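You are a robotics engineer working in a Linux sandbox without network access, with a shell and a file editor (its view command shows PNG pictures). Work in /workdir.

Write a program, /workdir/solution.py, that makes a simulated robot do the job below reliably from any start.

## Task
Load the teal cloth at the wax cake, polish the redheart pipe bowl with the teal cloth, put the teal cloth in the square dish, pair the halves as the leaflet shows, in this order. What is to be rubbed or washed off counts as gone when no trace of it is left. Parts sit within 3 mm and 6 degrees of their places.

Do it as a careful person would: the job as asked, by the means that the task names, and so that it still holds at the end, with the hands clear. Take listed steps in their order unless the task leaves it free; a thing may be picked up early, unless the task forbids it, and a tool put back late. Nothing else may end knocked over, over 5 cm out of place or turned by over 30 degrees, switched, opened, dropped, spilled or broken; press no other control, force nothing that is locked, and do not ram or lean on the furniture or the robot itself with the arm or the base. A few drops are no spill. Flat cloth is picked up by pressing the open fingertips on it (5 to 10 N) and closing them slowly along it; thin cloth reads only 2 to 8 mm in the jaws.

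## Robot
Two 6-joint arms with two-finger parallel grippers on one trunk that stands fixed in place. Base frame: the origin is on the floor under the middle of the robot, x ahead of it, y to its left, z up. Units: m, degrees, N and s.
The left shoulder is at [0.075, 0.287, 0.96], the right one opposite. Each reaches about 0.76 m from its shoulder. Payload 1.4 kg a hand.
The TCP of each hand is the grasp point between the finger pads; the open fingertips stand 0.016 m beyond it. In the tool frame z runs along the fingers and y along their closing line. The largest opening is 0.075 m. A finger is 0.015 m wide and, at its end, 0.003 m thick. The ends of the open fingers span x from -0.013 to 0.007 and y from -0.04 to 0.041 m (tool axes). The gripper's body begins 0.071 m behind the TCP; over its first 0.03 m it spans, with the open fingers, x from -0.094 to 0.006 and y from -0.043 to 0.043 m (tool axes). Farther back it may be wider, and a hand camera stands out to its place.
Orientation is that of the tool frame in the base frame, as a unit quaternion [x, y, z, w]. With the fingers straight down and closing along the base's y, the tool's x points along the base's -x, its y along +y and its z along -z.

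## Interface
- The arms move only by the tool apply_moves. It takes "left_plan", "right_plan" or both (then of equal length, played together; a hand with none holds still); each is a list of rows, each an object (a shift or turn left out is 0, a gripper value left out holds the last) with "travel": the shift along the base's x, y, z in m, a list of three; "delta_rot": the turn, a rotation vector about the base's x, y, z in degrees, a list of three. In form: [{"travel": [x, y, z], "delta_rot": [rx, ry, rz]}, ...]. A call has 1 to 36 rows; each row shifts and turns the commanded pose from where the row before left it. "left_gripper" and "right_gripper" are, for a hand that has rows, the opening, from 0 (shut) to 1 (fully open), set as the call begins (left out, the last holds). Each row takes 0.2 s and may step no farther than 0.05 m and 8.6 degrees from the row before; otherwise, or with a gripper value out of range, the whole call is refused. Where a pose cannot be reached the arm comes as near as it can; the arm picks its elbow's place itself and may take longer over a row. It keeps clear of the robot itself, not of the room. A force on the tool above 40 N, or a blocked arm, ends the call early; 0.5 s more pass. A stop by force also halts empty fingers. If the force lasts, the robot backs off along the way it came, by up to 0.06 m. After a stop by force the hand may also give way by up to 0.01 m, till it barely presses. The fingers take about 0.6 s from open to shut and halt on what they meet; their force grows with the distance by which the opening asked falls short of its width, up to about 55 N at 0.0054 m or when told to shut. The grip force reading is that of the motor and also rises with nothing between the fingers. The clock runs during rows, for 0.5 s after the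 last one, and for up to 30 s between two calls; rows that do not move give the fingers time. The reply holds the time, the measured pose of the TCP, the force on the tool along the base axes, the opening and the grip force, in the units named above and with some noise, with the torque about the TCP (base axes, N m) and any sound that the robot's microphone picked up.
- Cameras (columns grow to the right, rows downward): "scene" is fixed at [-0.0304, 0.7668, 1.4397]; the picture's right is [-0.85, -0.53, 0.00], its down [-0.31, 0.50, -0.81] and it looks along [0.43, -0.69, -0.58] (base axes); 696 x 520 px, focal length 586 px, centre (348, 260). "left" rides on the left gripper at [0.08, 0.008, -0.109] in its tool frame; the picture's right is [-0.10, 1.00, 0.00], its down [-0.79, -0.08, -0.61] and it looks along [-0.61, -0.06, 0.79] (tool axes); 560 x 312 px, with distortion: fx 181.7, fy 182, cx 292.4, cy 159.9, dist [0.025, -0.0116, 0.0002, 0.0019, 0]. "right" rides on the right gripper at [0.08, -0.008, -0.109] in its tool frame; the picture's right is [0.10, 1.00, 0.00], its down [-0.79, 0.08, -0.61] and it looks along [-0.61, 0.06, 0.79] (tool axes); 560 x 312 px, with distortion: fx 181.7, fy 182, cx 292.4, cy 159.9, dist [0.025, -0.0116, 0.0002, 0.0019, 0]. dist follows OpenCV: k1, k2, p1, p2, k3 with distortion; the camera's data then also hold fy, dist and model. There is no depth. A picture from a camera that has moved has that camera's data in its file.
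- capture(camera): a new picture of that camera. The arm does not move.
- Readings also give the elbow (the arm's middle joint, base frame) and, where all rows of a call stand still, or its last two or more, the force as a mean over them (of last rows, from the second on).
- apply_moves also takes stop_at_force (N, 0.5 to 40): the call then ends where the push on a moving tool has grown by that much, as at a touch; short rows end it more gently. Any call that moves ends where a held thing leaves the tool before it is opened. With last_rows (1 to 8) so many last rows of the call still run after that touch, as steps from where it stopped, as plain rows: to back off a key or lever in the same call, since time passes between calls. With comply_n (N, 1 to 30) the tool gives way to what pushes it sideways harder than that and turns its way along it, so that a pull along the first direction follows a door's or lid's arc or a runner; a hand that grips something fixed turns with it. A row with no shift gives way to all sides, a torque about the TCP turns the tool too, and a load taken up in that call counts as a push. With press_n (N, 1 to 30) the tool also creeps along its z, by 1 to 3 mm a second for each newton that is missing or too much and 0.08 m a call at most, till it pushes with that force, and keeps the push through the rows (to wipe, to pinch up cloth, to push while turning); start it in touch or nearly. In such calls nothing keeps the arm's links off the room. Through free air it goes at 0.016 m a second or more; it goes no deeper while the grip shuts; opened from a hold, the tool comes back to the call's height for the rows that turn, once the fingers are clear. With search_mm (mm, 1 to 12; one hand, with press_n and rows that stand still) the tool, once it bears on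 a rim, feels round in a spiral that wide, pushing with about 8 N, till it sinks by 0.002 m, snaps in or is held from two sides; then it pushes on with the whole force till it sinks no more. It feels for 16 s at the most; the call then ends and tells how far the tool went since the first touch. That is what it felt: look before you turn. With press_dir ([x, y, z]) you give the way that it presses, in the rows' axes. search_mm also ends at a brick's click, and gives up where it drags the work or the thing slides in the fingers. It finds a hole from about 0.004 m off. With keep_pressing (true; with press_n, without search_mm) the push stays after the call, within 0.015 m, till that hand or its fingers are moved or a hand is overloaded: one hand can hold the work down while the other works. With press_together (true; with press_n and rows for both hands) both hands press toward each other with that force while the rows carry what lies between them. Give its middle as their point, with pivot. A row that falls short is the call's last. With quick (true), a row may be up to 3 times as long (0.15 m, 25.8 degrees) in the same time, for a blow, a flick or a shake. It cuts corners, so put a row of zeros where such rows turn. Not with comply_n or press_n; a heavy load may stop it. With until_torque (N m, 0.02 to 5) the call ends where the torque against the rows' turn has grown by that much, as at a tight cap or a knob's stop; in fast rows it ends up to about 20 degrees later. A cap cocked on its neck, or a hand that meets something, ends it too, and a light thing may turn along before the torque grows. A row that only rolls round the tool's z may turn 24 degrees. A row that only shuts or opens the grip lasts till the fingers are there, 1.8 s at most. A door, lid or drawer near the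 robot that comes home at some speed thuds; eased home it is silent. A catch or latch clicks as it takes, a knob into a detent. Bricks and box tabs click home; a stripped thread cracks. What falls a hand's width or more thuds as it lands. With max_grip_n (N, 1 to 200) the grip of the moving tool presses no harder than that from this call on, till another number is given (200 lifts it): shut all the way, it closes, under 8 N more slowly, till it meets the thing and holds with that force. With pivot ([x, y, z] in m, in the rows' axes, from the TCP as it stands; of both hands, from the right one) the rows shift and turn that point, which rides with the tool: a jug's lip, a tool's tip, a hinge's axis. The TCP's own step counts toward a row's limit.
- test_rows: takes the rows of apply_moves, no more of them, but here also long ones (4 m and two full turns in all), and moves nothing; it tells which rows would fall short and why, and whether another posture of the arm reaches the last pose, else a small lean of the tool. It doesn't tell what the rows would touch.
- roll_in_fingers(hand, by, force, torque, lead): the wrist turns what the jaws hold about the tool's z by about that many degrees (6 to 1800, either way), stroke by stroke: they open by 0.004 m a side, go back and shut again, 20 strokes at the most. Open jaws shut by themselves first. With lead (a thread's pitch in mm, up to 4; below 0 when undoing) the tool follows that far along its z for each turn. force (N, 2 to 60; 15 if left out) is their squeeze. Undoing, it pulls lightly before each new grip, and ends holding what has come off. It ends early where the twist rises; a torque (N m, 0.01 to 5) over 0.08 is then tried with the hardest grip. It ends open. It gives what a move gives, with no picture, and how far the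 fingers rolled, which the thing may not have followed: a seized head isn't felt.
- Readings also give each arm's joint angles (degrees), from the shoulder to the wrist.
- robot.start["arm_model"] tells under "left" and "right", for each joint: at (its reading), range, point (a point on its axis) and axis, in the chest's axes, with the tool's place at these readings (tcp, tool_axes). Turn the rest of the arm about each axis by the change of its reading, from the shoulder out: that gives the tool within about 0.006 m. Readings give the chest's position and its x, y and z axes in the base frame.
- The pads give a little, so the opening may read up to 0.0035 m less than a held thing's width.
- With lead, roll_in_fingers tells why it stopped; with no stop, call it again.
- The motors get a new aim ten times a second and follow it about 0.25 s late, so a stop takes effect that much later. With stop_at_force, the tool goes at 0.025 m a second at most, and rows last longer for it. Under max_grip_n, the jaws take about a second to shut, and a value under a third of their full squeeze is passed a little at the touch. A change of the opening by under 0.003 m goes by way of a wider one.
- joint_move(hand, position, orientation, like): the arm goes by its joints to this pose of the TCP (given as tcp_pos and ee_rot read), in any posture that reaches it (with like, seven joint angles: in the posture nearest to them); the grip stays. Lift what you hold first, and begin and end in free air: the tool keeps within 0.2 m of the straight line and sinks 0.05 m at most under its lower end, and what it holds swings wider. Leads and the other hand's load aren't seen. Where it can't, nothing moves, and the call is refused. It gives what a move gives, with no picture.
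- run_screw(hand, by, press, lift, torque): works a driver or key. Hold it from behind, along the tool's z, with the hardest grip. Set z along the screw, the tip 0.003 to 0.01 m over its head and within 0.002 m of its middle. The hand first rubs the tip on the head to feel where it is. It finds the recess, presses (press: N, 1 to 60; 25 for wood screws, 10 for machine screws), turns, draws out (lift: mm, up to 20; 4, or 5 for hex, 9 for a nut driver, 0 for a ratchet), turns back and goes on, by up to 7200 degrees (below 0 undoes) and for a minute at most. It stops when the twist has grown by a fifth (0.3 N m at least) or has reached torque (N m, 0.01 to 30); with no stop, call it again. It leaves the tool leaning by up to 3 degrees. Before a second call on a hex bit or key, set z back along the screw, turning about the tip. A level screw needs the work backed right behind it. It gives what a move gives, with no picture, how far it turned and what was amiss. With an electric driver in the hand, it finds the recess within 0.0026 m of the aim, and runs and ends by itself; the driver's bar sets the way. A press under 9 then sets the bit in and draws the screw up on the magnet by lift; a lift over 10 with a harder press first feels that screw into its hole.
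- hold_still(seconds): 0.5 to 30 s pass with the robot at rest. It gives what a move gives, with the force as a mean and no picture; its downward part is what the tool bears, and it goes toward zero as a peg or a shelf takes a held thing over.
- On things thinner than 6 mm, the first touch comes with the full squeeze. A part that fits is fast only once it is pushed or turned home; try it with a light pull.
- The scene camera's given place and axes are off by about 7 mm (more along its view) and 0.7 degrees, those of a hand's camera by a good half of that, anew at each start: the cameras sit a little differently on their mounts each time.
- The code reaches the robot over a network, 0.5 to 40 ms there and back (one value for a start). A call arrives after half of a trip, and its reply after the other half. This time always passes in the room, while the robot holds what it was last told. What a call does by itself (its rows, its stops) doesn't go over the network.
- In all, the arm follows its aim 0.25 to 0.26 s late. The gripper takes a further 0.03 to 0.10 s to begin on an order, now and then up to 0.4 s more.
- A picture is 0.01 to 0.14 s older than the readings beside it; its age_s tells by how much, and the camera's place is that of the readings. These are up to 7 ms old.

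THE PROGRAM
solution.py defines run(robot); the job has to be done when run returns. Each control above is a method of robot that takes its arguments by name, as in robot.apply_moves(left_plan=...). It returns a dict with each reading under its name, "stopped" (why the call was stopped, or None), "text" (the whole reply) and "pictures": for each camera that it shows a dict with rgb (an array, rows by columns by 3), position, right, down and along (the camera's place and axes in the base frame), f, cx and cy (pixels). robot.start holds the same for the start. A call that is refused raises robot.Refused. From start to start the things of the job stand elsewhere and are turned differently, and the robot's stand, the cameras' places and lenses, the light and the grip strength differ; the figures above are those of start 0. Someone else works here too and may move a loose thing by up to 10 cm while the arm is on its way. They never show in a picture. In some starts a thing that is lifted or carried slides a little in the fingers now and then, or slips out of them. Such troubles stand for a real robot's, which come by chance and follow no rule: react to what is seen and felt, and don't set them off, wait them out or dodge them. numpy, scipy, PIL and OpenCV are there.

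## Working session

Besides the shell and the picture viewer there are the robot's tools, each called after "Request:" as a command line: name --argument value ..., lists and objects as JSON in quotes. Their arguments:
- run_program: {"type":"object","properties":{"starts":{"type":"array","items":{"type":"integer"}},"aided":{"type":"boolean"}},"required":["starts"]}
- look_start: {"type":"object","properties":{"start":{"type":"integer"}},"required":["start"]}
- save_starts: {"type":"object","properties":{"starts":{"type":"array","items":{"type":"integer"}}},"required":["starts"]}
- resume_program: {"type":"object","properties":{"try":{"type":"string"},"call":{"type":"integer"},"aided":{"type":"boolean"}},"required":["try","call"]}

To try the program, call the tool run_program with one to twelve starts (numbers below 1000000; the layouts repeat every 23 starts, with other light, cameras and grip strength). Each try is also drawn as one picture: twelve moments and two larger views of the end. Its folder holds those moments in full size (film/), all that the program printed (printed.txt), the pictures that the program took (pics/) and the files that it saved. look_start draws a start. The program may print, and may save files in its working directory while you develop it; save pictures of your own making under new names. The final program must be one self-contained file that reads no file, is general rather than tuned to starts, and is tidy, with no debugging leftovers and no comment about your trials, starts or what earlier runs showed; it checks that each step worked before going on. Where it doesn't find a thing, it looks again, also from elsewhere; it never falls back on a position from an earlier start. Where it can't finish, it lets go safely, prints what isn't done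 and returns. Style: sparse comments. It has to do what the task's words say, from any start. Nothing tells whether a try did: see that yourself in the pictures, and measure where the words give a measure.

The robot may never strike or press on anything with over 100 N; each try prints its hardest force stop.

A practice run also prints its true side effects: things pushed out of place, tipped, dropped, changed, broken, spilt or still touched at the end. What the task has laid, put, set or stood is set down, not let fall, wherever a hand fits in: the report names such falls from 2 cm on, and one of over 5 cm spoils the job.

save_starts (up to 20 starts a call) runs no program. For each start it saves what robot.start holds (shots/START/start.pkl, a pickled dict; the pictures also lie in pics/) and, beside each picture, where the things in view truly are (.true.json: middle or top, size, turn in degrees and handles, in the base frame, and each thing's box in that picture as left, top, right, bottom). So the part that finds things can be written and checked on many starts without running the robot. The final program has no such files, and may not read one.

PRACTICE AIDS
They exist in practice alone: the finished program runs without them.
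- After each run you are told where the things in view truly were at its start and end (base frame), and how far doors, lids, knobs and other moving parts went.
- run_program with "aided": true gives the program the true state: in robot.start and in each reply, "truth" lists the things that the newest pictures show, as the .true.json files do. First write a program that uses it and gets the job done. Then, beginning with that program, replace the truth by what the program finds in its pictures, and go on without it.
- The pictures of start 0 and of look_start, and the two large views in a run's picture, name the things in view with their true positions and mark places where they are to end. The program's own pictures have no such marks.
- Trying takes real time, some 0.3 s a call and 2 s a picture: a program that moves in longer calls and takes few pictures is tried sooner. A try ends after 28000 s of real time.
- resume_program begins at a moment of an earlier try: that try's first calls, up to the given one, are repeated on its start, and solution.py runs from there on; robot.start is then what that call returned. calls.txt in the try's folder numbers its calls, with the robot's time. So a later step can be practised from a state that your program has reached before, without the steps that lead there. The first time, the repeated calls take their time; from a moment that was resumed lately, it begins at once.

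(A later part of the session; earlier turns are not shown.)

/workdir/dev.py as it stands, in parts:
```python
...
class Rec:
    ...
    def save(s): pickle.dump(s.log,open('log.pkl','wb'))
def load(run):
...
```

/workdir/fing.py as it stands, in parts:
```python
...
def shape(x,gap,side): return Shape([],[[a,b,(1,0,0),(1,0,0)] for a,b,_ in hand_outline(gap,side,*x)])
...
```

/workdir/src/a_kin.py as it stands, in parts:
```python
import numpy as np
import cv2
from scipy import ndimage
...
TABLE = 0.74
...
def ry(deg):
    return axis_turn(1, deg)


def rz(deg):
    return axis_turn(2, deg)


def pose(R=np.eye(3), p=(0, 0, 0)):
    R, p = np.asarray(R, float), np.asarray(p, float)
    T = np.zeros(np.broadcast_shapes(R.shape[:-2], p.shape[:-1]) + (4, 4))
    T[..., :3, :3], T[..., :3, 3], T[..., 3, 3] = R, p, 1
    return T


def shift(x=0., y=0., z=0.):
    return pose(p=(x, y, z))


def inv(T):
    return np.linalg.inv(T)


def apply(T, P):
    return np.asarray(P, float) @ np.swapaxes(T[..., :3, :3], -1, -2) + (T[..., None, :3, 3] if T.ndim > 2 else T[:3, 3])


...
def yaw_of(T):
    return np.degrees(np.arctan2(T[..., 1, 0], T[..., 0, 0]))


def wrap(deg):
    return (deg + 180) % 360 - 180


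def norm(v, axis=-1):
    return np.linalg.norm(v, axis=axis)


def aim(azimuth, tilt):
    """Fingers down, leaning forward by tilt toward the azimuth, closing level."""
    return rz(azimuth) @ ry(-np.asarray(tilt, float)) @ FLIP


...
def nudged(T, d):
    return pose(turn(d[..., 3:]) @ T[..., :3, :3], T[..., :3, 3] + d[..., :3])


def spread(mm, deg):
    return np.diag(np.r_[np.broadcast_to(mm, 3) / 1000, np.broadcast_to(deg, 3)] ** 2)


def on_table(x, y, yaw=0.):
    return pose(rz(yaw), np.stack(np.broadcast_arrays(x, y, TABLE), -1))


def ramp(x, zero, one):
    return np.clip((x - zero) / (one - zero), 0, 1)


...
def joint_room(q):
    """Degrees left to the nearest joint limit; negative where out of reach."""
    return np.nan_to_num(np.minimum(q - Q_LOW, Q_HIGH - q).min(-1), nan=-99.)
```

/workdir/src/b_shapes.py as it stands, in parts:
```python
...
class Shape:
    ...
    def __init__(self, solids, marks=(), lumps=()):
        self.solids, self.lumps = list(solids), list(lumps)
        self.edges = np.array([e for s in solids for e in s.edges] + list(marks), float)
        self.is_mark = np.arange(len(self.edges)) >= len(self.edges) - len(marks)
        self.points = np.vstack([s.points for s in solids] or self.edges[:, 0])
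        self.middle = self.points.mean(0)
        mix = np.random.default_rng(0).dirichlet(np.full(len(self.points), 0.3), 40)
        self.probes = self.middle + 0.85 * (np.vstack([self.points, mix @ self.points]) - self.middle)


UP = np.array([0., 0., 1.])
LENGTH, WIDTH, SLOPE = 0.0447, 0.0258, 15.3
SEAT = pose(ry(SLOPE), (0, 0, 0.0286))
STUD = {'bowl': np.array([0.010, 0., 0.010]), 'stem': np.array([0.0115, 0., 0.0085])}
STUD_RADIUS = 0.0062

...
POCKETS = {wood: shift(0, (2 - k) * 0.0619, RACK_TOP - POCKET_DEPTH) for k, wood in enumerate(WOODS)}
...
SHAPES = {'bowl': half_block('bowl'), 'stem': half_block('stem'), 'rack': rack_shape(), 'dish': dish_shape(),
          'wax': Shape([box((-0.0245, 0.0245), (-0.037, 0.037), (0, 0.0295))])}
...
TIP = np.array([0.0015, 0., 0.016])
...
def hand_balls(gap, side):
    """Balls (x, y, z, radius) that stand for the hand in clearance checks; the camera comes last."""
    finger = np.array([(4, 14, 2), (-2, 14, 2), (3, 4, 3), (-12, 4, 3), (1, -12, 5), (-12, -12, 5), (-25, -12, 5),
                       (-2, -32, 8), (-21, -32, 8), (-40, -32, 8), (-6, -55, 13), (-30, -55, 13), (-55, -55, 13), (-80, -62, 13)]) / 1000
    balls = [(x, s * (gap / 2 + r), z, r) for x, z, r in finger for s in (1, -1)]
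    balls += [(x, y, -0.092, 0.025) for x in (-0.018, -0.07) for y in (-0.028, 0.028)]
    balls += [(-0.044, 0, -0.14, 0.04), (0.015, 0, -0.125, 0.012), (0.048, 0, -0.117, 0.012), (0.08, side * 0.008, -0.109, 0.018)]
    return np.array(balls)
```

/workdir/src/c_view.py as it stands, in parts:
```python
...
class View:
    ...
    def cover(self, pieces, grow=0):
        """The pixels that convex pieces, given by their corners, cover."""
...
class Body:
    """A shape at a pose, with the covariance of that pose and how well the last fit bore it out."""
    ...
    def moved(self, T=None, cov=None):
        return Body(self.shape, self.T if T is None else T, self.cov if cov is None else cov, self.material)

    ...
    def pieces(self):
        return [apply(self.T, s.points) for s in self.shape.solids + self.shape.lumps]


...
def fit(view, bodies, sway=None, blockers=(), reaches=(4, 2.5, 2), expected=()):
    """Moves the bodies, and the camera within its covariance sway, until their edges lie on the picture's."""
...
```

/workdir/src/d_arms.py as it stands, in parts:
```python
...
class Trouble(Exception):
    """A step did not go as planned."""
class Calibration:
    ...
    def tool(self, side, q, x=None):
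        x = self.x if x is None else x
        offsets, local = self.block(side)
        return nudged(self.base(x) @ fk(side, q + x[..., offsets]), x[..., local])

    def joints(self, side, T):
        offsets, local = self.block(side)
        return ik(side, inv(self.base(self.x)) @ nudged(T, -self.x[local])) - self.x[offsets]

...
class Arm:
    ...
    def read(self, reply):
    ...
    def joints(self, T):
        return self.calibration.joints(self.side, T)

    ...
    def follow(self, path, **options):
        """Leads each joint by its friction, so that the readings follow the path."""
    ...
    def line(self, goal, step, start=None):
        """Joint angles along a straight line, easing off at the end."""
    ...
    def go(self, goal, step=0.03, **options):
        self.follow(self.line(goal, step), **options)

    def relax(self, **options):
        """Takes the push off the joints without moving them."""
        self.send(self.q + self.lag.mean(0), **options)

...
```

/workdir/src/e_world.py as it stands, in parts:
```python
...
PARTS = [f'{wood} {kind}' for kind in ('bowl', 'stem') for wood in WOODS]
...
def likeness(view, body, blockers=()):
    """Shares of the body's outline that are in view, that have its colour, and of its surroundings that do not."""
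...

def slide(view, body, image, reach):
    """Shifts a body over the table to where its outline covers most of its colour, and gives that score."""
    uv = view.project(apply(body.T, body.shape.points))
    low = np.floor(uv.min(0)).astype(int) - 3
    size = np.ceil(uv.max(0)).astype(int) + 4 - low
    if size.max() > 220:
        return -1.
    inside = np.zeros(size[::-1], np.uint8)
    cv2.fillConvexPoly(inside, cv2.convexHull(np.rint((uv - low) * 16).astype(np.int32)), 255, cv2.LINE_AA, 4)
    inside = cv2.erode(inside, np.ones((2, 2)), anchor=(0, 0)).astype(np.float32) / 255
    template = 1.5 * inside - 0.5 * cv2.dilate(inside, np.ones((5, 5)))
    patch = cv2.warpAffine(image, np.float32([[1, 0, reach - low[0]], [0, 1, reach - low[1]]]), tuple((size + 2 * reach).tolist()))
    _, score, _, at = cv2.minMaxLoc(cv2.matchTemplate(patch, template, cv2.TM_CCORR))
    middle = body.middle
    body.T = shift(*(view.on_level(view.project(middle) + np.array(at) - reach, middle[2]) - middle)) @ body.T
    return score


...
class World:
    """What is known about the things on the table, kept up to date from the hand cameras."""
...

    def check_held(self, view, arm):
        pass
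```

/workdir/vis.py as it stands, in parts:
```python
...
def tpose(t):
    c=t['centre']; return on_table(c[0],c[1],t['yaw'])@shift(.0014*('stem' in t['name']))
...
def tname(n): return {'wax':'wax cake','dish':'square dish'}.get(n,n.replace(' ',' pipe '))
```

View /workdir/v/a.jpg

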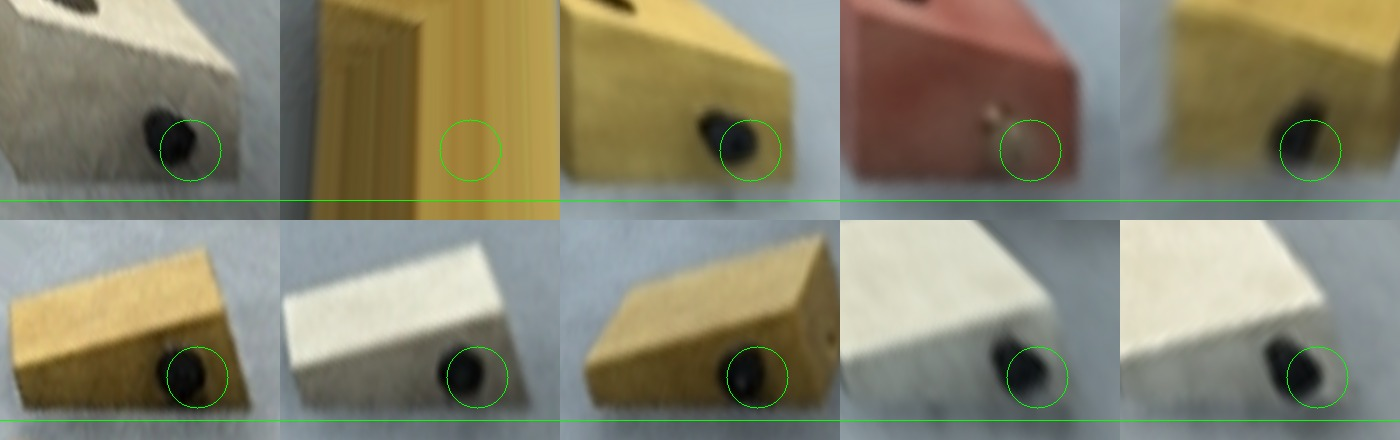

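```bash
cd /workdir && python3 - <<'E'
s=open('src/b_shapes.py').read()
s=s.replace("STUD = {'bowl': np.array([0.010, 0., 0.010]), 'stem': np.array([0.0115, 0., 0.0085])}\nSTUD_RADIUS = 0.0062","STUD = {'bowl': np.array([0.0074, 0., 0.0112]), 'stem': np.array([0.0087, 0., 0.0093])}\nSTUD_RADIUS = 0.0044")
s=s.replace("(0.08, side * 0.008, -0.109, 0.018)","(0.08, side * 0.008, -0.109, 0.017)")
s=s.replace('''        self.middle = self.points.mean(0)
''','''        self.middle = self.points.mean(0)
        groups = [s.points for s in solids] if len(solids) > 1 else [np.vstack([self.points] + [s.points for s in lumps])]
        self.boxes = [(shift(*(P.max(0) + P.min(0)) / 2), np.ptp(P, axis=0) / 2) for P in groups]
''')
open('src/b_shapes.py','w').write(s)

s=open('src/d_arms.py').read()
s=s.replace('''    def relax(self''','''    def lowest(self, T):
        """Height over the table of the lowest point of the hand and its load."""
        balls = hand_balls(self.gap, self.side)
        low = (apply(T, balls[:, :3])[..., 2] - balls[:, 3]).min(-1)
        if self.held:
            low = np.minimum(low, apply(T @ self.held.T, self.held.shape.points)[..., 2].min(-1))
        return low - TABLE

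    def within_reach(self, T, point=TIP):
        """The pose, or the nearest one that leans the hand farther out about the point."""
        outward = rz(np.degrees(np.arctan2(T[1, 3] - 0.3 * self.side, T[0, 3] - 0.06)))[:, 1]
        axis = T[:3, 1] * np.sign(T[:3, 1] @ outward) if abs(T[:3, 1] @ outward) > 0.5 else outward
        leaned = nudged(T @ shift(*point), np.outer(np.arange(0, 20, 0.5), np.r_[0, 0, 0, -axis])) @ shift(*-np.asarray(point))
        return leaned[(joint_room(self.joints(leaned)) >= 0).argmax()]

    def rise(self, height, step=0.02):
        if self.lowest(self.T) < height - 0.008:
            self.go(self.within_reach(shift(z=height - self.lowest(self.T)) @ self.T), step)

    def travel(self, goal, height=0.06, **options):
        """Up, across by the joints with the hand kept above the things, and down to the goal."""
        self.rise(height)
        above = self.within_reach(shift(z=max(0, height - self.lowest(goal))) @ goal)
        way = self.joints(above) - self.q
        if not np.isfinite(way).all():
            raise Trouble(f'the {self.name} arm cannot reach that far')
        n = int(np.ceil(np.abs(way * (1.3, 1, 0.8, 0.7, 0.7, 0.6)).max() / (4.5 if self.held else 7)))
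        s = np.r_[0.4 / n, np.arange(1, n) / n, 1 - 0.45 / n, 1 - 0.12 / n, 1]
        path = self.q + s[:, None] * way
        T = self.calibration.tool(self.side, path)
        lift = np.clip(height - self.lowest(T), 0, 0.4 * np.minimum(s, 1 - s))
        raised = self.joints(pose(p=np.outer(lift, UP)) @ T)
        path = np.where((joint_room(raised) > -2)[:, None], raised, path)
        if above[2, 3] > goal[2, 3] + 0.002:
            path = np.vstack([path, self.line(goal, 0.012, above)])
        self.follow(path, **options)

    def relax(self''')
s=s.replace("        self.follow(self.line(goal, step), **options)","        self.follow(self.line(self.within_reach(goal), step), **options)")
open('src/d_arms.py','w').write(s)

s=open('src/e_world.py').read()
old=s[s.index("    def check_held"):]
new='''    def check_held(self, view, arm):
        """Measures how the part sits in the fingers, which it may have slid in."""
        held, R = arm.held, block_diag(arm.T[:3, :3], arm.T[:3, :3])
        tight, loose = spread((0.8, 0.3, 0.8), (0.6, 0.8, 0.6)), spread((4, 0.4, 4), (1, 8, 1))
        part = held.moved(arm.T @ held.grasped, R @ tight @ R.T)
        fit(view, [part], None, (), (2.5, 2, 1.6))
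        part.merit = snugness(view, part)
        if part.merit < held.merit - 0.1:
            for slid in [shift(x, 0, z) @ pose(ry(a)) for x, z in ((0, 0), (0, 0.005), (0.004, 0.004), (0.005, 0), (0.006, 0.008))
                         for a in (0, -12, 12)]:
                other = held.moved(arm.T @ slid @ held.grasped, R @ loose @ R.T)
                fit(view, [other], None, (), (5, 3, 2, 1.6))
                other.merit = snugness(view, other)
                if other.merit > part.merit + 0.08:
                    part, held.grasped, held.slid = other, inv(arm.T) @ other.T, True
        held.T, held.merit = inv(arm.T) @ part.T, part.merit if held.merit else min(part.merit, 1)
        held.support = part.support
        view.hidden |= view.cover(part.pieces(), 2)
'''
s=s.replace(old,new)
s=s.replace('''def slide(''','''def snugness(view, body):
    return body.support * ramp(likeness(view, body)[1], 0.25, 0.8)


def slide(''',1)
open('src/e_world.py','w').write(s)
E
cat > src/f_plan.py <<'E'
from e_world import *

PAD = np.array([(0.007, 0, -0.05), (0.007, 0, 0.016), (-0.008, 0, 0.016), (-0.013, 0, 0.01), (-0.03, 0, -0.012)])
PICK_GAP, RACK_GAP = 0.052, 0.038
LEAFLET = (shift(0.07) @ pose(ry(18)) @ shift(0.02, 0, 0.14), np.array([0.02, 0.2, 0.14]))
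PLATFORM = (shift(0, 0, 0.86), np.array([0.175, 0.5, 0.045]))


def grasp(kind, azimuth, tilt, back=0.):
    """The tool's pose on a part: across its width, low, and as near its middle as the studs allow."""
    R = aim(azimuth, tilt)
    edge = np.vstack([np.linspace(a, b, 25) for a, b in zip(PAD, PAD[1:])]) @ R.T
    z = (0.0035 if kind == 'stem' else 0.009) - edge[:, 2].min()
    places = np.arange(-0.05, 0.02, 0.0005)
    free = norm(edge + np.outer(places, (1, 0, 0))[:, None] + (0, 0, z) - STUD[kind]).min(1) > STUD_RADIUS + 0.003
    return pose(R, (places[free.argmin() - 1] - back, 0, z))


def grasps(kind):
    options = [(a, t, b) for a in (0, 180) for t in (-12, -4, 4, 12, 20, 27, 33, 38, 42, 45, 48, 50, 52, 54) for b in (0, 0.006)
               if t > 40 or not b]
    return np.array([grasp(kind, *o) for o in options]), np.array([250 * b + 0.05 * max(-t, 0) for _, t, b in options])


GRASPS = {kind: grasps(kind) for kind in STUD}


def box_distance(P, T, half):
    return norm(np.maximum(np.abs(apply(inv(T), P)) - half, 0))


class Planner:
    """Chooses hands and grasps, and places on the table where a part is put down to be taken anew."""

    def __init__(self, world, skip=()):
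        self.world = world
        bodies = [world.rack] + [b for n, b in world.things.items() if n not in skip]
        self.boxes = [(b.T @ T, half) for b in bodies for T, half in b.shape.boxes] + [PLATFORM]
        self.foreign = cKDTree(np.vstack([world.CELLS[world.covered > world.bare, :2], [(9, 9)]]))

    def crowding(self, arm, T, gap):
        """A cost that grows as the hand nears things; those only guessed at are never ruled out."""
        balls = hand_balls(gap, arm.side)
        P = apply(T, balls[:, :3])
        radius = np.broadcast_to(balls[:, 3], P.shape[:-1])
        height = P[..., 2] - radius - TABLE
        sure = np.where(radius > 0.01, 2.5 * height, 1.)
        guessed = box_distance(P, self.world.rack.T @ LEAFLET[0], LEAFLET[1]) - radius
        low = (height < 0.065) | (P[..., 0] < 0.23)
        sure[low] = np.minimum(sure[low], np.min([box_distance(P[low], *b) for b in self.boxes], 0) - radius[low])
        low = height < 0.04
        beside = self.foreign.query(P[low][:, :2], distance_upper_bound=0.06)[0] - radius[low]
        guessed[low] = np.minimum(guessed[low], np.maximum(beside, height[low] - 0.028))
        sure, guessed = sure.min(-1), guessed.min(-1)
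        return np.where(sure > 0.001, 8 * ramp(sure, 0.014, 0) ** 2 + 16 * ramp(guessed, 0.01, -0.012) ** 2, np.inf)

    def cost(self, arm, T, gap=PICK_GAP):
        room = joint_room(arm.joints(T))
        cost = np.full(room.shape, np.inf)
        fine = room > 0
        if fine.any():
            cost[fine] = 5 * ramp(room[fine], 22, 0) ** 2 + self.crowding(arm, T[fine], gap)
        return cost

    def costs(self, kind, places, gap=PICK_GAP):
        """For each place of a part, the cost of each hand with each grasp."""
        return np.hstack([self.cost(arm, np.reshape(places, (-1, 1, 4, 4)) @ GRASPS[kind][0], gap) for arm in self.world.arms])

    def free_room(self, P):
        """How far points on the table lie from anything but bare table."""
        world = self.world
        boxes = self.boxes[:-1] + ([(world.cloth.T, np.r_[world.cloth.size, 0.02] / 2)] if world.cloth else [])
        unknown = cKDTree(world.CELLS[world.covered >= world.bare, :2])
        return np.min([box_distance(P, *b) for b in boxes] + [unknown.query(P[:, :2])[0] + 0.015], 0)

    def spots(self, count=14):
        P = self.world.CELLS
        P = P[(P[:, 0] > 0.265) & (P[:, 0] < 0.54) & (P[:, 1] > -0.36) & (P[:, 1] < 0.42)]
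        room = self.free_room(P)
        worth, chosen = np.where(room > 0.04, np.minimum(room, 0.075) - 0.06 * np.abs(P[:, 1]), -1), []
        while len(chosen) < count and worth.max() > 0:
            chosen.append(worth.argmax())
            worth[norm(P - P[chosen[-1]]) < 0.055] = -1
        return P[chosen], 3 * ramp(room[chosen], 0.07, 0.04)

    def staging(self):
        P, cost = self.spots()
        yaws = np.arange(0, 360, 15)
        return on_table(P[:, :1], P[:, 1:2], yaws).reshape(-1, 4, 4), np.repeat(cost, len(yaws))

    def route(self, kind, start, goals, goal_costs):
        """The first leg of the cheapest way to any goal: hand, grasp, where to, and whether that is a goal."""
        G, own = GRASPS[kind]
        leg = 10 + np.tile(own, 2)
        first, ahead = leg + self.costs(kind, start)[0], goal_costs.min(0)
        places, table = goals, goal_costs
        if (first + ahead).min() > 20:
            stages, extra = self.staging()
            middle = self.costs(kind, stages)
            places = np.concatenate([goals, stages])
            for _ in range(3):
                table = np.vstack([goal_costs, middle + (extra + (middle + leg + ahead).min(1))[:, None]])
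                ahead = table.min(0)
        k = (first + ahead).argmin()
        self.total = (first + ahead)[k]
        if not np.isfinite(self.total):
            return None
        best = table[:, k].argmin()
        return self.world.arms[k // len(G)], G[k % len(G)], places[best], best < len(goals)

    def home_costs(self, kind, home):
        """A stem may come down slightly nose-up where the arm is too short otherwise."""
        pitches = (0, 3, 6, 9) if kind == 'stem' else (0,)
        return np.min([self.costs(kind, home @ pose(ry(-a), (0, 0, 0.0004 * a)), RACK_GAP) + 0.8 * a for a in pitches], 0)
E
cat > t2.py <<'E'
from surv import *
from f_plan import *
import time
def fake_world(s):
    T,st=TR.load(s); f=type('F',(),{'start':st})(); w=World(f); c=np.array(T['teal cloth']['centre'])
    w.rack=Body(SHAPES['rack'],on_table(c[0]+.13,c[1]+.108),material='wood')
    for n in PARTS+['wax','dish']: w.things[n]=Body(SHAPES[n.split()[-1]],tpose(T[tname(n)]))
    P=w.CELLS; w.bare[:]=(P[:,0]>.19)&(P[:,1]>w.rack.T[1,3]-.46)
    if 'bush board' in T: pass
    return w,T
if __name__=='__main__':
  for k in STUD: print(k,[(t,np.round(apply(grasp(k,a,t),TIP)[[0,2]]*1e3,1).tolist()) for a in (0,180) for t in (4,33,50)])
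  for s in map(int,sys.argv[1:]):
    w,T=fake_world(s); o=[]; t=time.time()
    for n in PARTS:
        wood,kind=n.split(); home=w.rack.T@POCKETS[wood]@(SEAT if kind=='stem' else np.eye(4)); txt=n[:3]+kind[0].upper()
        for leg in range(5):
            p=Planner(w,[n,wood+' bowl'] if kind=='stem' else [n]); r=p.route(kind,w.things[n].T,home[None],p.home_costs(kind,home))
            if r is None: txt+=' NONE'; break
            arm,G,to,last=r
            if leg==0: txt+=f'[{p.total:.0f}]'
            txt+=f" {arm.name[0]}{'+' if G[0,0]<0 else '-'}{np.degrees(np.arcsin(G[2,0]*-1)):.0f}"; w.things[n].T=to
            if last: break
        w.things[n].T=home; o.append(txt)
    print(s,f'{time.time()-t:.0f}s',' | '.join(o))
E
(python3 t2.py 0 1 2 3 4 5 6 7 8 9 10 11 > v/1.txt 2>&1 & python3 t2.py 12 13 14 15 16 17 18 19 20 21 22 > v/2.txt 2>&1; wait); cat v/1.txt; tail -n +3 v/2.txt
```

```text
bowl [(4, [-12.4, 9.4]), (33, [-5.0, 12.0]), (50, [-0.7, 13.2]), (4, [-6.1, 9.4]), (33, [-7.5, 12.0]), (50, [-10.3, 13.2])]
stem [(4, [-13.4, 3.9]), (33, [-6.5, 6.5]), (50, [-2.7, 7.7]), (4, [-4.6, 3.9]), (33, [-9.0, 6.5]), (50, [-13.3, 7.7])]
0 5s boxB[12] l+45 | purB[12] l+54 | holB[23] l-27 r+54 | eboB[12] l+38 | redB[22] r-4 l+54 | boxS[20] r+4 l+33 | purS[10] l+50 | holS[11] l+42 | eboS[13] r+52 | redS[10] r+48
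1 7s boxB[12] l+52 | purB[22] l-4 l+38 | holB NONE | eboB[12] l+54 | redB[14] r+38 | boxS[20] r+4 l+50 | purS[20] r+38 l+48 | holS[20] r+4 l+52 | eboS[16] r+52 | redS[10] r+52
2 4s boxB[23] l-12 l+33 | purB[12] l+45 | holB[28] l+54 r+50 | eboB[12] r+54 | redB[12] r+42 | boxS[20] r+4 l+48 | purS NONE | holS[17] r+52 | eboS[17] r+45 | redS[12] r+45
3 8s boxB[12] l+42 | purB[22] l-4 l+38 | holB[22] l-4 l+38 | eboB[12] l+54 | redB[12] r+54 | boxS[20] r+4 l+33 | purS[20] l+50 | holS[10] l+38 | eboS[21] r+42 l+45 | redS[10] r+48
4 6s boxB[12] l+54 | purB[22] l-4 l+33 | holB[12] l+38 | eboB[12] r+54 | redB[12] r+42 | boxS[20] r+4 l+50 | purS[20] r+20 l+45 | holS[20] r+4 l+50 | eboS[15] r+42 | redS[10] r+42
5 9s boxB[14] l+20 | purB[22] l+-4 l+54 | holB[22] l-4 r+54 | eboB[12] l+50 | redB[22] r-4 r+38 | boxS[20] r+4 l+50 | purS[27] r+42 l+42 | holS[10] r+50 | eboS[10] r+45 | redS[10] r+38
6 6s boxB[12] l+45 | purB[12] l+54 | holB NONE | eboB[22] l+4 r+54 | redB[12] r+42 | boxS[10] l+52 | purS[23] r+27 l+52 | holS[22] r+38 r+52 | eboS[14] r+42 | redS[10] r+45
7 4s boxB[22] l-4 l+38 | purB[13] l+20 | holB[12] l+54 | eboB[12] r+54 | redB[12] r+42 | boxS[20] r+4 l+50 | purS[20] r+20 l+45 | holS[10] l+38 | eboS[13] r+52 | redS[17] r+38
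8 8s boxB[22] l-4 l+38 | purB[22] l-4 r+50 | holB NONE | eboB[12] l+54 | redB[22] r-4 r+38 | boxS[10] l+38 | purS[20] r+12 l+42 | holS[13] r+48 | eboS[10] r+45 | redS[10] r+38
9 4s boxB[12] l+54 | purB[22] l-4 r+54 | holB[15] l+54 | eboB[12] l+54 | redB[12] r+54 | boxS[20] r+4 l+50 | purS[18] r+52 | holS[10] r+52 | eboS[10] r+45 | redS[10] r+38
10 6s boxB[22] l-4 l+38 | purB[12] l+54 | holB[12] l+54 | eboB[22] l-4 r+54 | redB[22] r-4 r+38 | boxS[20] r+4 l+38 | purS[18] r+52 | holS[10] r+52 | eboS[10] r+45 | redS[10] r+38
11 4s boxB NONE | purB[12] l+50 | holB[12] l+54 | eboB[22] l-12 r+54 | redB[12] r+54 | boxS[10] l+48 | purS[20] r+27 l+52 | holS[17] r+52 | eboS[12] r+52 | redS[10] r+48
12 12s boxB[22] l-4 l+33 | purB[22] l-4 l+33 | holB[22] l-4 l+33 | eboB[22] l-4 l+33 | redB[12] r+54 | boxS[20] r+4 l+42 | purS NONE | holS[15] l+38 | eboS[20] r+33 l+50 | redS[22] r+52
13 3s boxB[13] l+27 | purB[22] l-4 l+38 | holB[12] l+54 | eboB[12] l+54 | redB[22] r-4 l+54 | boxS[12] l+50 | purS[20] r+27 l+38 | holS[12] l+38 | eboS[15] r+42 | redS[10] r+42
14 9s boxB[22] l-4 r+54 | purB[22] l+-4 l+54 | holB NONE | eboB[22] l+4 r+54 | redB[12] r+45 | boxS[20] r+4 l+50 | purS[13] r+52 | holS[10] r+45 | eboS[10] r+38 | redS[10] r+33
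15 6s boxB[23] l-20 l+20 | purB[22] l-4 r+54 | holB[12] l+38 | eboB[12] r+54 | redB[12] r+54 | boxS[20] r+4 l+38 | purS[18] r+52 | holS[10] r+50 | eboS[29] r+45 | redS[10] r+38
16 5s boxB[22] l-4 l+38 | purB[22] l-4 r+54 | holB[12] l+54 | eboB[12] r+54 | redB[22] r-4 r+38 | boxS[20] r+4 l+38 | purS[18] r+52 | holS[10] r+52 | eboS[10] r+45 | redS[10] r+38
17 8s boxB[22] l-4 l+38 | purB[22] r-54 l+54 | holB[12] l+54 | eboB[22] l-4 r+54 | redB[12] r+54 | boxS[20] r+4 l+50 | purS NONE | holS[13] l+38 | eboS[10] r+50 | redS[10] r+42
18 5s boxB[12] l+45 | purB[23] l--4 l+42 | holB NONE | eboB[12] l+54 | redB[12] r+42 | boxS[20] r+4 l+50 | purS NONE | holS[15] r+52 | eboS[10] r+50 | redS[10] r+42
19 7s boxB[12] l+42 | purB[22] l-4 l+38 | holB NONE | eboB[22] l-4 r+54 | redB[22] r-12 l+54 | boxS[10] l+33 | purS NONE | holS[12] l+38 | eboS[13] r+52 | redS[10] r+48
20 6s boxB[12] l+54 | purB[22] l-4 r+54 | holB[12] l+54 | eboB[12] r+54 | redB[12] r+54 | boxS[20] r+4 l+52 | purS[23] r+27 l+52 | holS[12] r+52 | eboS[16] r+50 | redS[10] r+42
21 11s boxB[23] l-20 l+27 | purB[14] l+27 | holB[22] l-4 l+38 | eboB[22] l-4 r+54 | redB[23] r-4 r+38 | boxS[20] r+4 l+50 | purS NONE | holS[20] r+4 l+52 | eboS[17] r+52 | redS[10] r+52
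22 2s boxB[42] l-48 l+20 | purB[13] l+20 | holB[16] l+54 | eboB[22] l+33 | redB[12] r+38 | boxS[20] r+4 l+50 | purS[23] r+27 l+38 | holS[20] r+12 l+50 | eboS[10] r+50 | redS[12] r+38
```

```bash
cd /workdir && cat > t3.py <<'E'
from t2 import *
for s,n in [(1,'holly bowl'),(6,'holly bowl'),(8,'holly bowl'),(14,'holly bowl'),(18,'holly bowl'),(19,'holly bowl'),(11,'boxwood bowl')]+[(k,'purpleheart stem') for k in (2,12,17,18,19,21)]:
    w,T=fake_world(s); b=w.things[n]; a=w.arms[n.endswith('stem')]; d=b.T[:2,3]-(.06,.3*a.side); kind=n.split()[1]
    room=joint_room(a.joints(b.T@GRASPS[kind][0])); p=Planner(w,[n])
    near=sorted((round(norm((o.middle-b.middle)[:2])*1e3),m[:3]+m[-4]) for m,o in w.things.items() if m!=n)[:2]
    print(s,n,np.round(b.T[:2,3],3),f'r {norm(d):.3f} rel {wrap(yaw_of(b.T)-np.degrees(np.arctan2(d[1],d[0]))):.0f} reachable {(room>0).sum()} rack',np.round(apply(inv(w.rack.T),b.middle)[:2],3),near)
E
python3 t3.py
```

```text
Traceback (most recent call last):
  File "/workdir/t3.py", line 5, in <module>
    near=sorted((round(norm((o.middle-b.middle)[:2])*1e3),m[:3]+m[-4]) for m,o in w.things.items() if m!=n)[:2]
         ~~~~~~^^^^^^^^^^^^^^^^^^^^^^^^^^^^^^^^^^^^^^^^^^^^^^^^^^^^^^^^^^^^^^^^^^^^^^^^^^^^^^^^^^^^^^^^^^^^
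  File "/workdir/t3.py", line 5, in <genexpr>
    near=sorted((round(norm((o.middle-b.middle)[:2])*1e3),m[:3]+m[-4]) for m,o in w.things.items() if m!=n)[:2]
                                                                ~^^^^
IndexError: string index out of range
```

```bash
cd /workdir && sed -i 's/m\[:3\]+m\[-4\]/m[:3]+m[-1]/' t3.py && python3 t3.py
```

```text
1 holly bowl [0.62 0.27] r 0.565 rel 99 reachable 0 rack [-0.01  0.21] [(135, 'boxl'), (155, 'purl')]
6 holly bowl [0.71 0.23] r 0.654 rel -64 reachable 0 rack [0.08 0.28] [(167, 'purl'), (258, 'ebol')]
8 holly bowl [0.6  0.29] r 0.545 rel 85 reachable 0 rack [0.02 0.28] [(165, 'boxl'), (221, 'purl')]
14 holly bowl [0.65 0.17] r 0.601 rel -115 reachable 0 rack [0.06 0.21] [(198, 'boxl'), (369, 'ebol')]
18 holly bowl [0.6  0.26] r 0.544 rel -84 reachable 0 rack [0.02 0.2 ] [(107, 'boxl'), (202, 'ebol')]
19 holly bowl [0.77 0.35] r 0.712 rel 175 reachable 0 rack [0.18 0.24] [(231, 'boxl'), (338, 'purl')]
11 boxwood bowl [0.77 0.24] r 0.716 rel 27 reachable 0 rack [0.14 0.23] [(137, 'holl'), (261, 'ebol')]
2 purpleheart stem [ 0.63 -0.18] r 0.587 rel 4 reachable 15 rack [-0.   -0.19] [(126, 'holm'), (130, 'ebom')]
12 purpleheart stem [0.74 0.02] r 0.748 rel -27 reachable 0 rack [ 0.1  -0.14] [(115, 'redm'), (190, 'holm')]
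17 purpleheart stem [ 0.62 -0.13] r 0.581 rel -27 reachable 15 rack [ 0.03 -0.19] [(102, 'ebom'), (167, 'redm')]
18 purpleheart stem [ 0.65 -0.09] r 0.624 rel -23 reachable 14 rack [ 0.06 -0.15] [(120, 'ebom'), (167, 'redm')]
19 purpleheart stem [ 0.6  -0.08] r 0.590 rel -27 reachable 15 rack [ 0.02 -0.19] [(77, 'holm'), (109, 'redm')]
21 purpleheart stem [ 0.66 -0.14] r 0.622 rel -14 reachable 14 rack [ 0.02 -0.2 ] [(129, 'redm'), (130, 'ebom')]
```

```bash
cd /workdir && cat > t3.py <<'E'
from t2 import *
ims=[]
for s in (2,12,17,18,19,21,6,11,14):
    w,T=fake_world(s); S=1500; im=np.full((480,620,3),235,np.uint8); c=w.rack.T[:3,3]
    px=lambda P: np.rint(np.column_stack([380-(P[:,1]-c[1])*S*.62-70,330-(P[:,0]-c[0])*S*.62-90])).astype(np.int32)
    for n,b in [('rack',w.rack)]+list(w.things.items()):
        for Pc in b.pieces(): cv2.polylines(im,[cv2.convexHull(px(Pc))],True,(0,0,0),1,cv2.LINE_AA)
        if ' ' in n: p=px(apply(b.T,[(0,0,0),(.035,0,0)])); cv2.line(im,p[0],p[1],(0,0,255),1); cv2.putText(im,n[:3],p[0]+(14,14),0,.45,(200,0,0))
    for n,t in T.items():
        if n in('leaflet',): p=px(np.array([t['centre']])); cv2.circle(im,p[0],4,(0,150,0),-1)
    for sd in (1,-1):
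        for r in (.5,.6,.7): cv2.circle(im,px(np.array([[.06,.3*sd,0]]))[0],int(r*S*.62),(170,170,170),1,cv2.LINE_AA)
    cv2.putText(im,str(s),(5,25),0,.9,(0,0,0)); ims.append(im[20:400])
save(ims,3)
E
python3 t3.py
```

```text
(no output)
```

View /workdir/v/a.jpg

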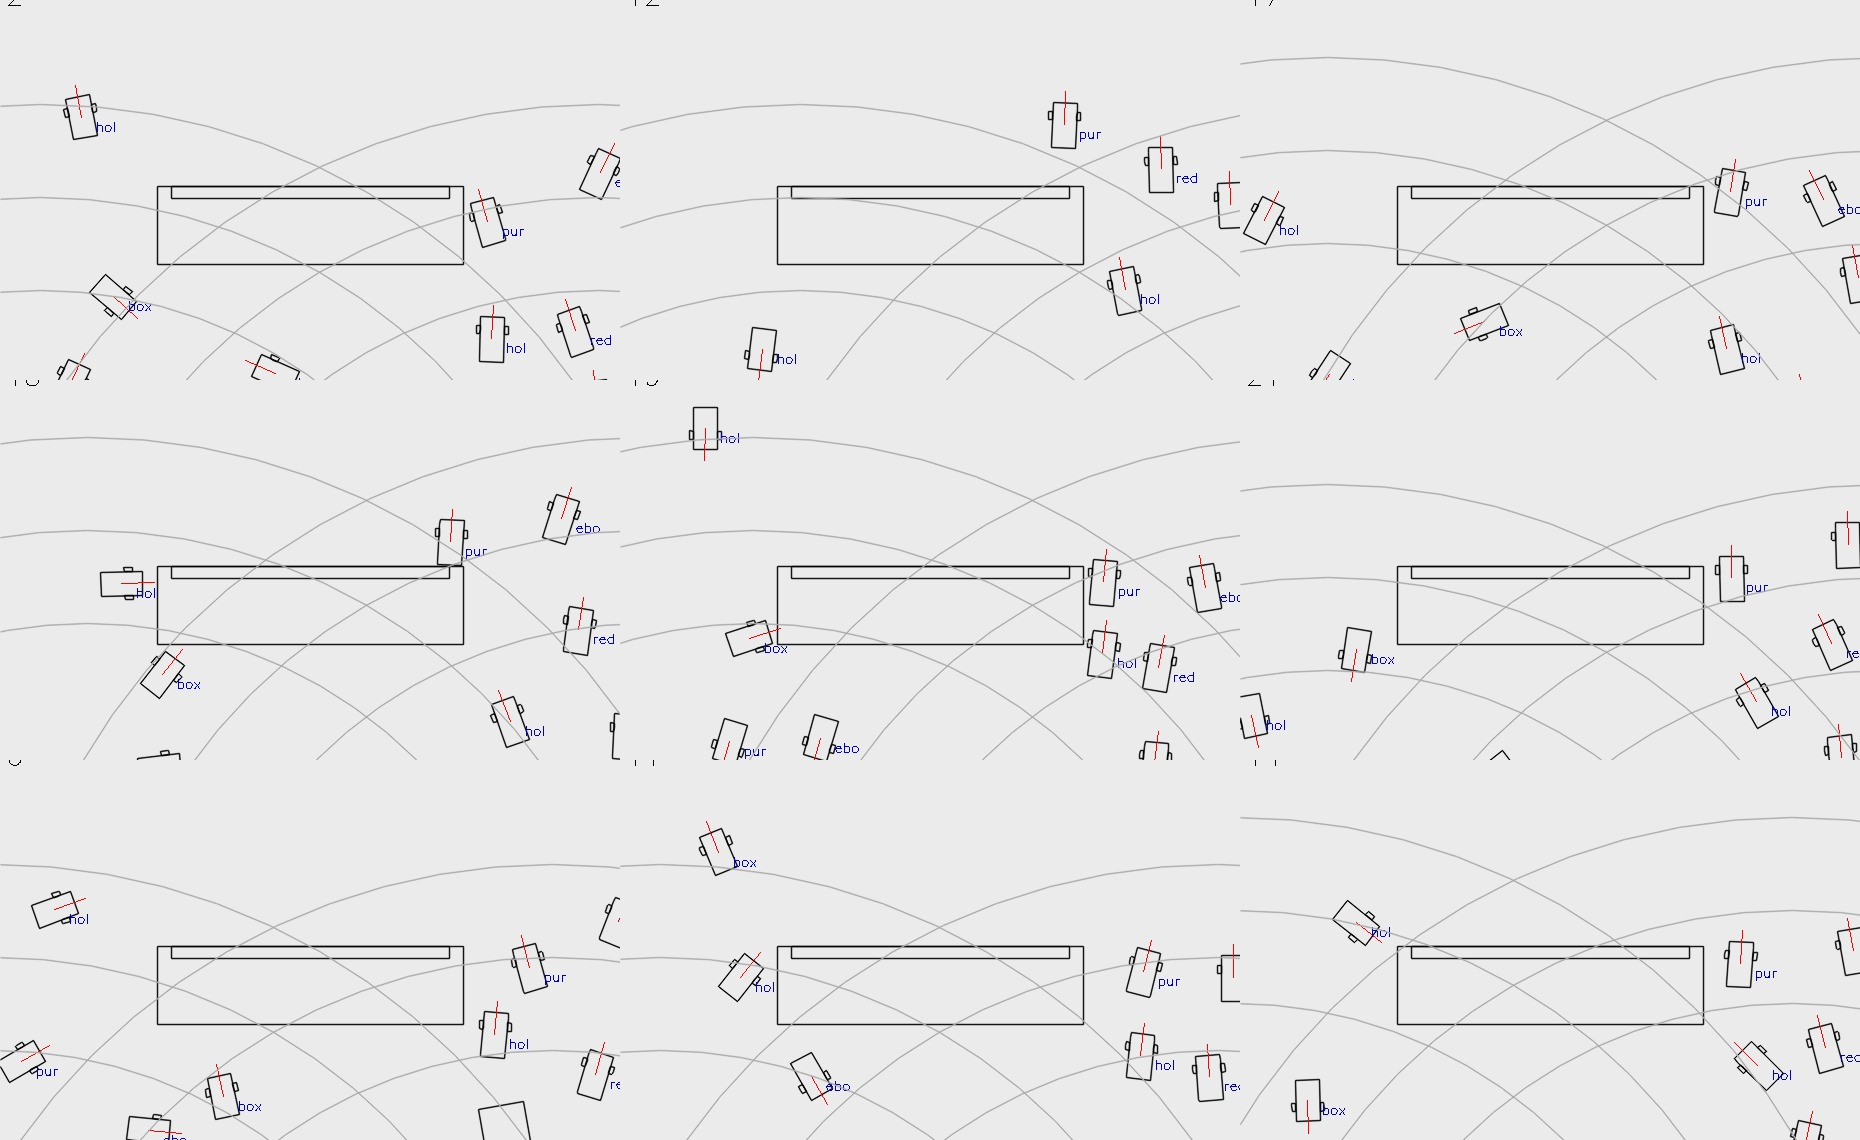

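```bash
cd /workdir
python3 - <<'E'
s=open('src/f_plan.py').read()
a=s.index("def grasp(kind"); b=s.index("def box_distance")
s=s[:a]+'''Grasp = namedtuple('Grasp', 'T gap width cost')


def grasp(kind, azimuth, tilt, back=0., up=0., aside=0., gap=PICK_GAP, on_studs=False):
    """The tool's pose on a part: low on its sides and as near its middle as the studs allow, or on its ends or studs."""
    R = aim(azimuth, tilt)
    edge = np.vstack([np.linspace(a, b, 25) for a, b in zip(PAD, PAD[1:])]) @ R.T
    z = (0.0035 if kind == 'stem' else 0.009) + up - edge[:, 2].min()
    cost = 250 * back + 250 * up + 0.05 * max(-tilt, 0) + 150 * (PICK_GAP - gap)
    if azimuth % 180:
        return Grasp(pose(R, (0, -(R @ (0, 0, 0.009))[1] - back * R[1, 2], z)), gap + LENGTH - WIDTH - 0.004, LENGTH, cost + 2)
    if on_studs:
        return Grasp(pose(R, STUD[kind] - R @ (0.002, 0, 0.011) + (0, aside, 0.001)), gap + 0.008, WIDTH + 0.008, cost + 8)
    places = np.arange(-0.05, 0.02, 0.0005)
    free = norm(edge + np.outer(places, (1, 0, 0))[:, None] + (0, 0, z) - STUD[kind]).min(1) > STUD_RADIUS + 0.003
    x = min(places[free.argmin() - 1], -(R @ TIP)[0])
    return Grasp(pose(R, (x - back, aside, z)), gap, WIDTH, cost)


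def plain_grasps(kind):
    return [grasp(kind, a, t) for a in (0, 180) for t in (-12, -4, 4, 12, 20, 27, 33, 38, 42, 45, 48, 50, 52)]


def awkward_grasps(kind):
    """For parts that lie far out or close beside something."""
    ways = [dict(back=b, up=u) for b in (0, 0.006, 0.012) for u in (0, 0.004, 0.009) if kind == 'bowl' or b < 0.01 and u < 0.005]
    ways += [dict(on_studs=True)]
    openings = [{}, dict(gap=0.04)] + [dict(gap=0.038, aside=y) for y in (-0.0035, 0.0035)]
    return [grasp(kind, a, t, **way, **opening) for a in ((0, 180, 90, -90) if kind == 'bowl' else (0, 180))
            for t in (4, 20, 27, 33, 38, 42, 45, 48, 51, 54, 56, 58) for way in ways for opening in openings]


GRASPS = {kind: (plain_grasps(kind), awkward_grasps(kind)) for kind in STUD}


'''+s[b:]
a=s.index("    def crowding"); b=s.index("    def free_room")
s=s[:a]+'''    def crowding(self, T, balls):
        """A cost that grows as the hand nears things; those only guessed at are never ruled out."""
        P, radius = apply(T, balls[..., :3]), balls[..., 3]
        height = P[..., 2] - radius - TABLE
        sure = np.where(radius > 0.01, 2.5 * height, 1.)
        guessed = box_distance(P, self.world.rack.T @ LEAFLET[0], LEAFLET[1]) - radius
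        low = (height < 0.065) | (P[..., 0] < 0.23)
        sure[low] = np.minimum(sure[low], np.min([box_distance(P[low], *b) for b in self.boxes], 0) - radius[low])
        low = height < 0.04
        beside = self.foreign.query(P[low][:, :2], distance_upper_bound=0.06)[0] - radius[low]
        guessed[low] = np.minimum(guessed[low], np.maximum(beside, height[low] - 0.028))
        sure, guessed = sure.min(-1), guessed.min(-1)
        return np.where(sure > -0.0015, 7 * ramp(sure, 0.014, 0) ** 2 + 12 * ramp(sure, 0.004, -0.0015)
                        + 16 * ramp(guessed, 0.01, -0.012) ** 2, np.inf)

    def cost(self, arm, T, gaps):
        """The cost of tool poses, each with its opening."""
        room = joint_room(arm.joints(T))
        cost, fine = np.full(room.shape, np.inf), room > 0
        if fine.any():
            gaps, index = np.unique(np.broadcast_to(gaps, room.shape)[fine], return_inverse=True)
            balls = np.array([hand_balls(gap, arm.side) for gap in gaps])[index]
            cost[fine] = 5 * ramp(room[fine], 22, 0) ** 2 + self.crowding(T[fine], balls)
        return cost

    def costs(self, grasps, places, gap=None):
        """For each place of a part, the cost of each hand with each grasp."""
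        T = np.reshape(places, (-1, 1, 4, 4)) @ np.array([g.T for g in grasps])
        return np.hstack([self.cost(arm, T, gap or [g.gap for g in grasps]) for arm in self.world.arms])

'''+s[b:]
a=s.index("    def route(")
s=s[:a]+'''    def route(self, kind, start, goals, goal_costs):
        """The first leg of the cheapest way to any goal, which goal_costs prices for given grasps."""
        grasps, awkward = GRASPS[kind]
        cost = self.costs(awkward, start).reshape(2, -1).min(0) + [g.cost for g in awkward]
        grasps = grasps + [awkward[k] for k in np.argsort(cost)[:14] if np.isfinite(cost[k])]
        leg = 10 + np.tile([g.cost for g in grasps], 2)
        first = leg + self.costs(grasps, start)[0]
        places, table = goals, goal_costs(grasps)
        ahead = table.min(0)
        if (first + ahead).min() > 20 + ahead.min():
            stages, extra = self.staging()
            middle, places = self.costs(grasps, stages), np.concatenate([goals, stages])
            for _ in range(3):
                table = np.vstack([table[:len(goals)], middle + (extra + (middle + leg + ahead).min(1))[:, None]])
                ahead = table.min(0)
        k = (first + ahead).argmin()
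        best = table[:, k].argmin()
        return Leg(self.world.arms[k // len(grasps)], grasps[k % len(grasps)], places[best], best < len(goals), (first + ahead)[k])

    def route_home(self, kind, start, home):
        """A stem may come down slightly nose-up where the arm is too short otherwise."""
        def prices(grasps):
            pitches = (0, 3, 6, 9) if kind == 'stem' else (0,)
            costs = [self.costs(grasps, home @ pose(ry(-a), (0, 0, 0.0004 * a)), RACK_GAP) + 0.8 * a for a in pitches]
            return np.where(np.tile([g.width == WIDTH for g in grasps], 2), np.min(costs, 0), np.inf)
        return self.route(kind, start, home[None], prices)
'''
s=s.replace("Grasp = namedtuple('Grasp', 'T gap width cost')","Grasp = namedtuple('Grasp', 'T gap width cost')\nLeg = namedtuple('Leg', 'arm grasp place last cost')")
open('src/f_plan.py','w').write(s)
s=open('src/a_kin.py').read()
s=s.replace("import numpy as np\n","from collections import namedtuple\n\nimport numpy as np\n",1)
open('src/a_kin.py','w').write(s)
s=open('src/b_shapes.py').read()
s=s.replace("finger = np.array([(4, 14, 2), (-2, 14, 2), (3, 4, 3), (-12, 4, 3), (1, -12, 5), (-12, -12, 5), (-25, -12, 5),","finger = np.array([(5, 14, 1.5), (-4, 14, 1.5), (4, 4, 2.3), (-12, 4, 2.3), (2, -12, 4), (-12, -12, 4), (-25, -12, 4),")
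open('src/b_shapes.py','w').write(s)
s=open('t2.py').read()
a=s.index("  for k in STUD"); b=s.index("  for s in map")
s=s[:a]+s[b:]
s=s.replace("r=p.route(kind,w.things[n].T,home[None],p.home_costs(kind,home))","r=p.route_home(kind,w.things[n].T,home)").replace("if r is None:","if not np.isfinite(r.cost):").replace("arm,G,to,last=r","arm,g,to,last,total=r; G=g.T").replace("p.total","total")
s=s.replace("""{'+' if G[0,0]<0 else '-'}{np.degrees(np.arcsin(G[2,0]*-1)):.0f}\"""","""{'E' if g.width>.04 else '+' if G[0,0]<0 else '-'}{np.degrees(np.arcsin(G[2,0]*-1)):.0f}{'S' if .03<g.width<.04 else ''}{'n' if g.gap<.05 else ''}\"""")
s=s.replace("o.append(txt)","o+=[txt] if 'NONE' in txt or float(txt.split('[')[1].split(']')[0])>23 or 'E' in txt or 'n' in txt else []")
open('t2.py','w').write(s)
E
(python3 t2.py 0 1 2 3 4 5 6 7 8 9 10 11 > v/1.txt 2>&1 & python3 t2.py 12 13 14 15 16 17 18 19 20 21 22 > v/2.txt 2>&1; wait); cat v/1.txt v/2.txt
```

```text
0 3s 
1 9s holB[26] lE27 l+48
2 3s holB[26] l+54n r+48 | purS[23] r+27n l+52
3 6s 
4 4s 
5 11s purS[27] r+42 l+42
6 4s holB[24] lE54 l+54
7 4s 
8 7s holB[24] lE54 l+45
9 3s 
10 7s 
11 2s boxB NONE
12 10s purS NONE
13 3s 
14 6s holB[24] lE54 l+45
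15 4s eboS[25] r+45n
16 6s 
17 8s purS[24] r+42n l+45
18 5s holB[27] lE27 l+45 | purS[26] r+33 l+38
19 7s holB[38] l-58n r+54 | purS[25] l+48n
20 4s 
21 10s purS[23] r+38n l+48
22 2s boxB[41] l-48 l+12 | holB[14] l+54n
```

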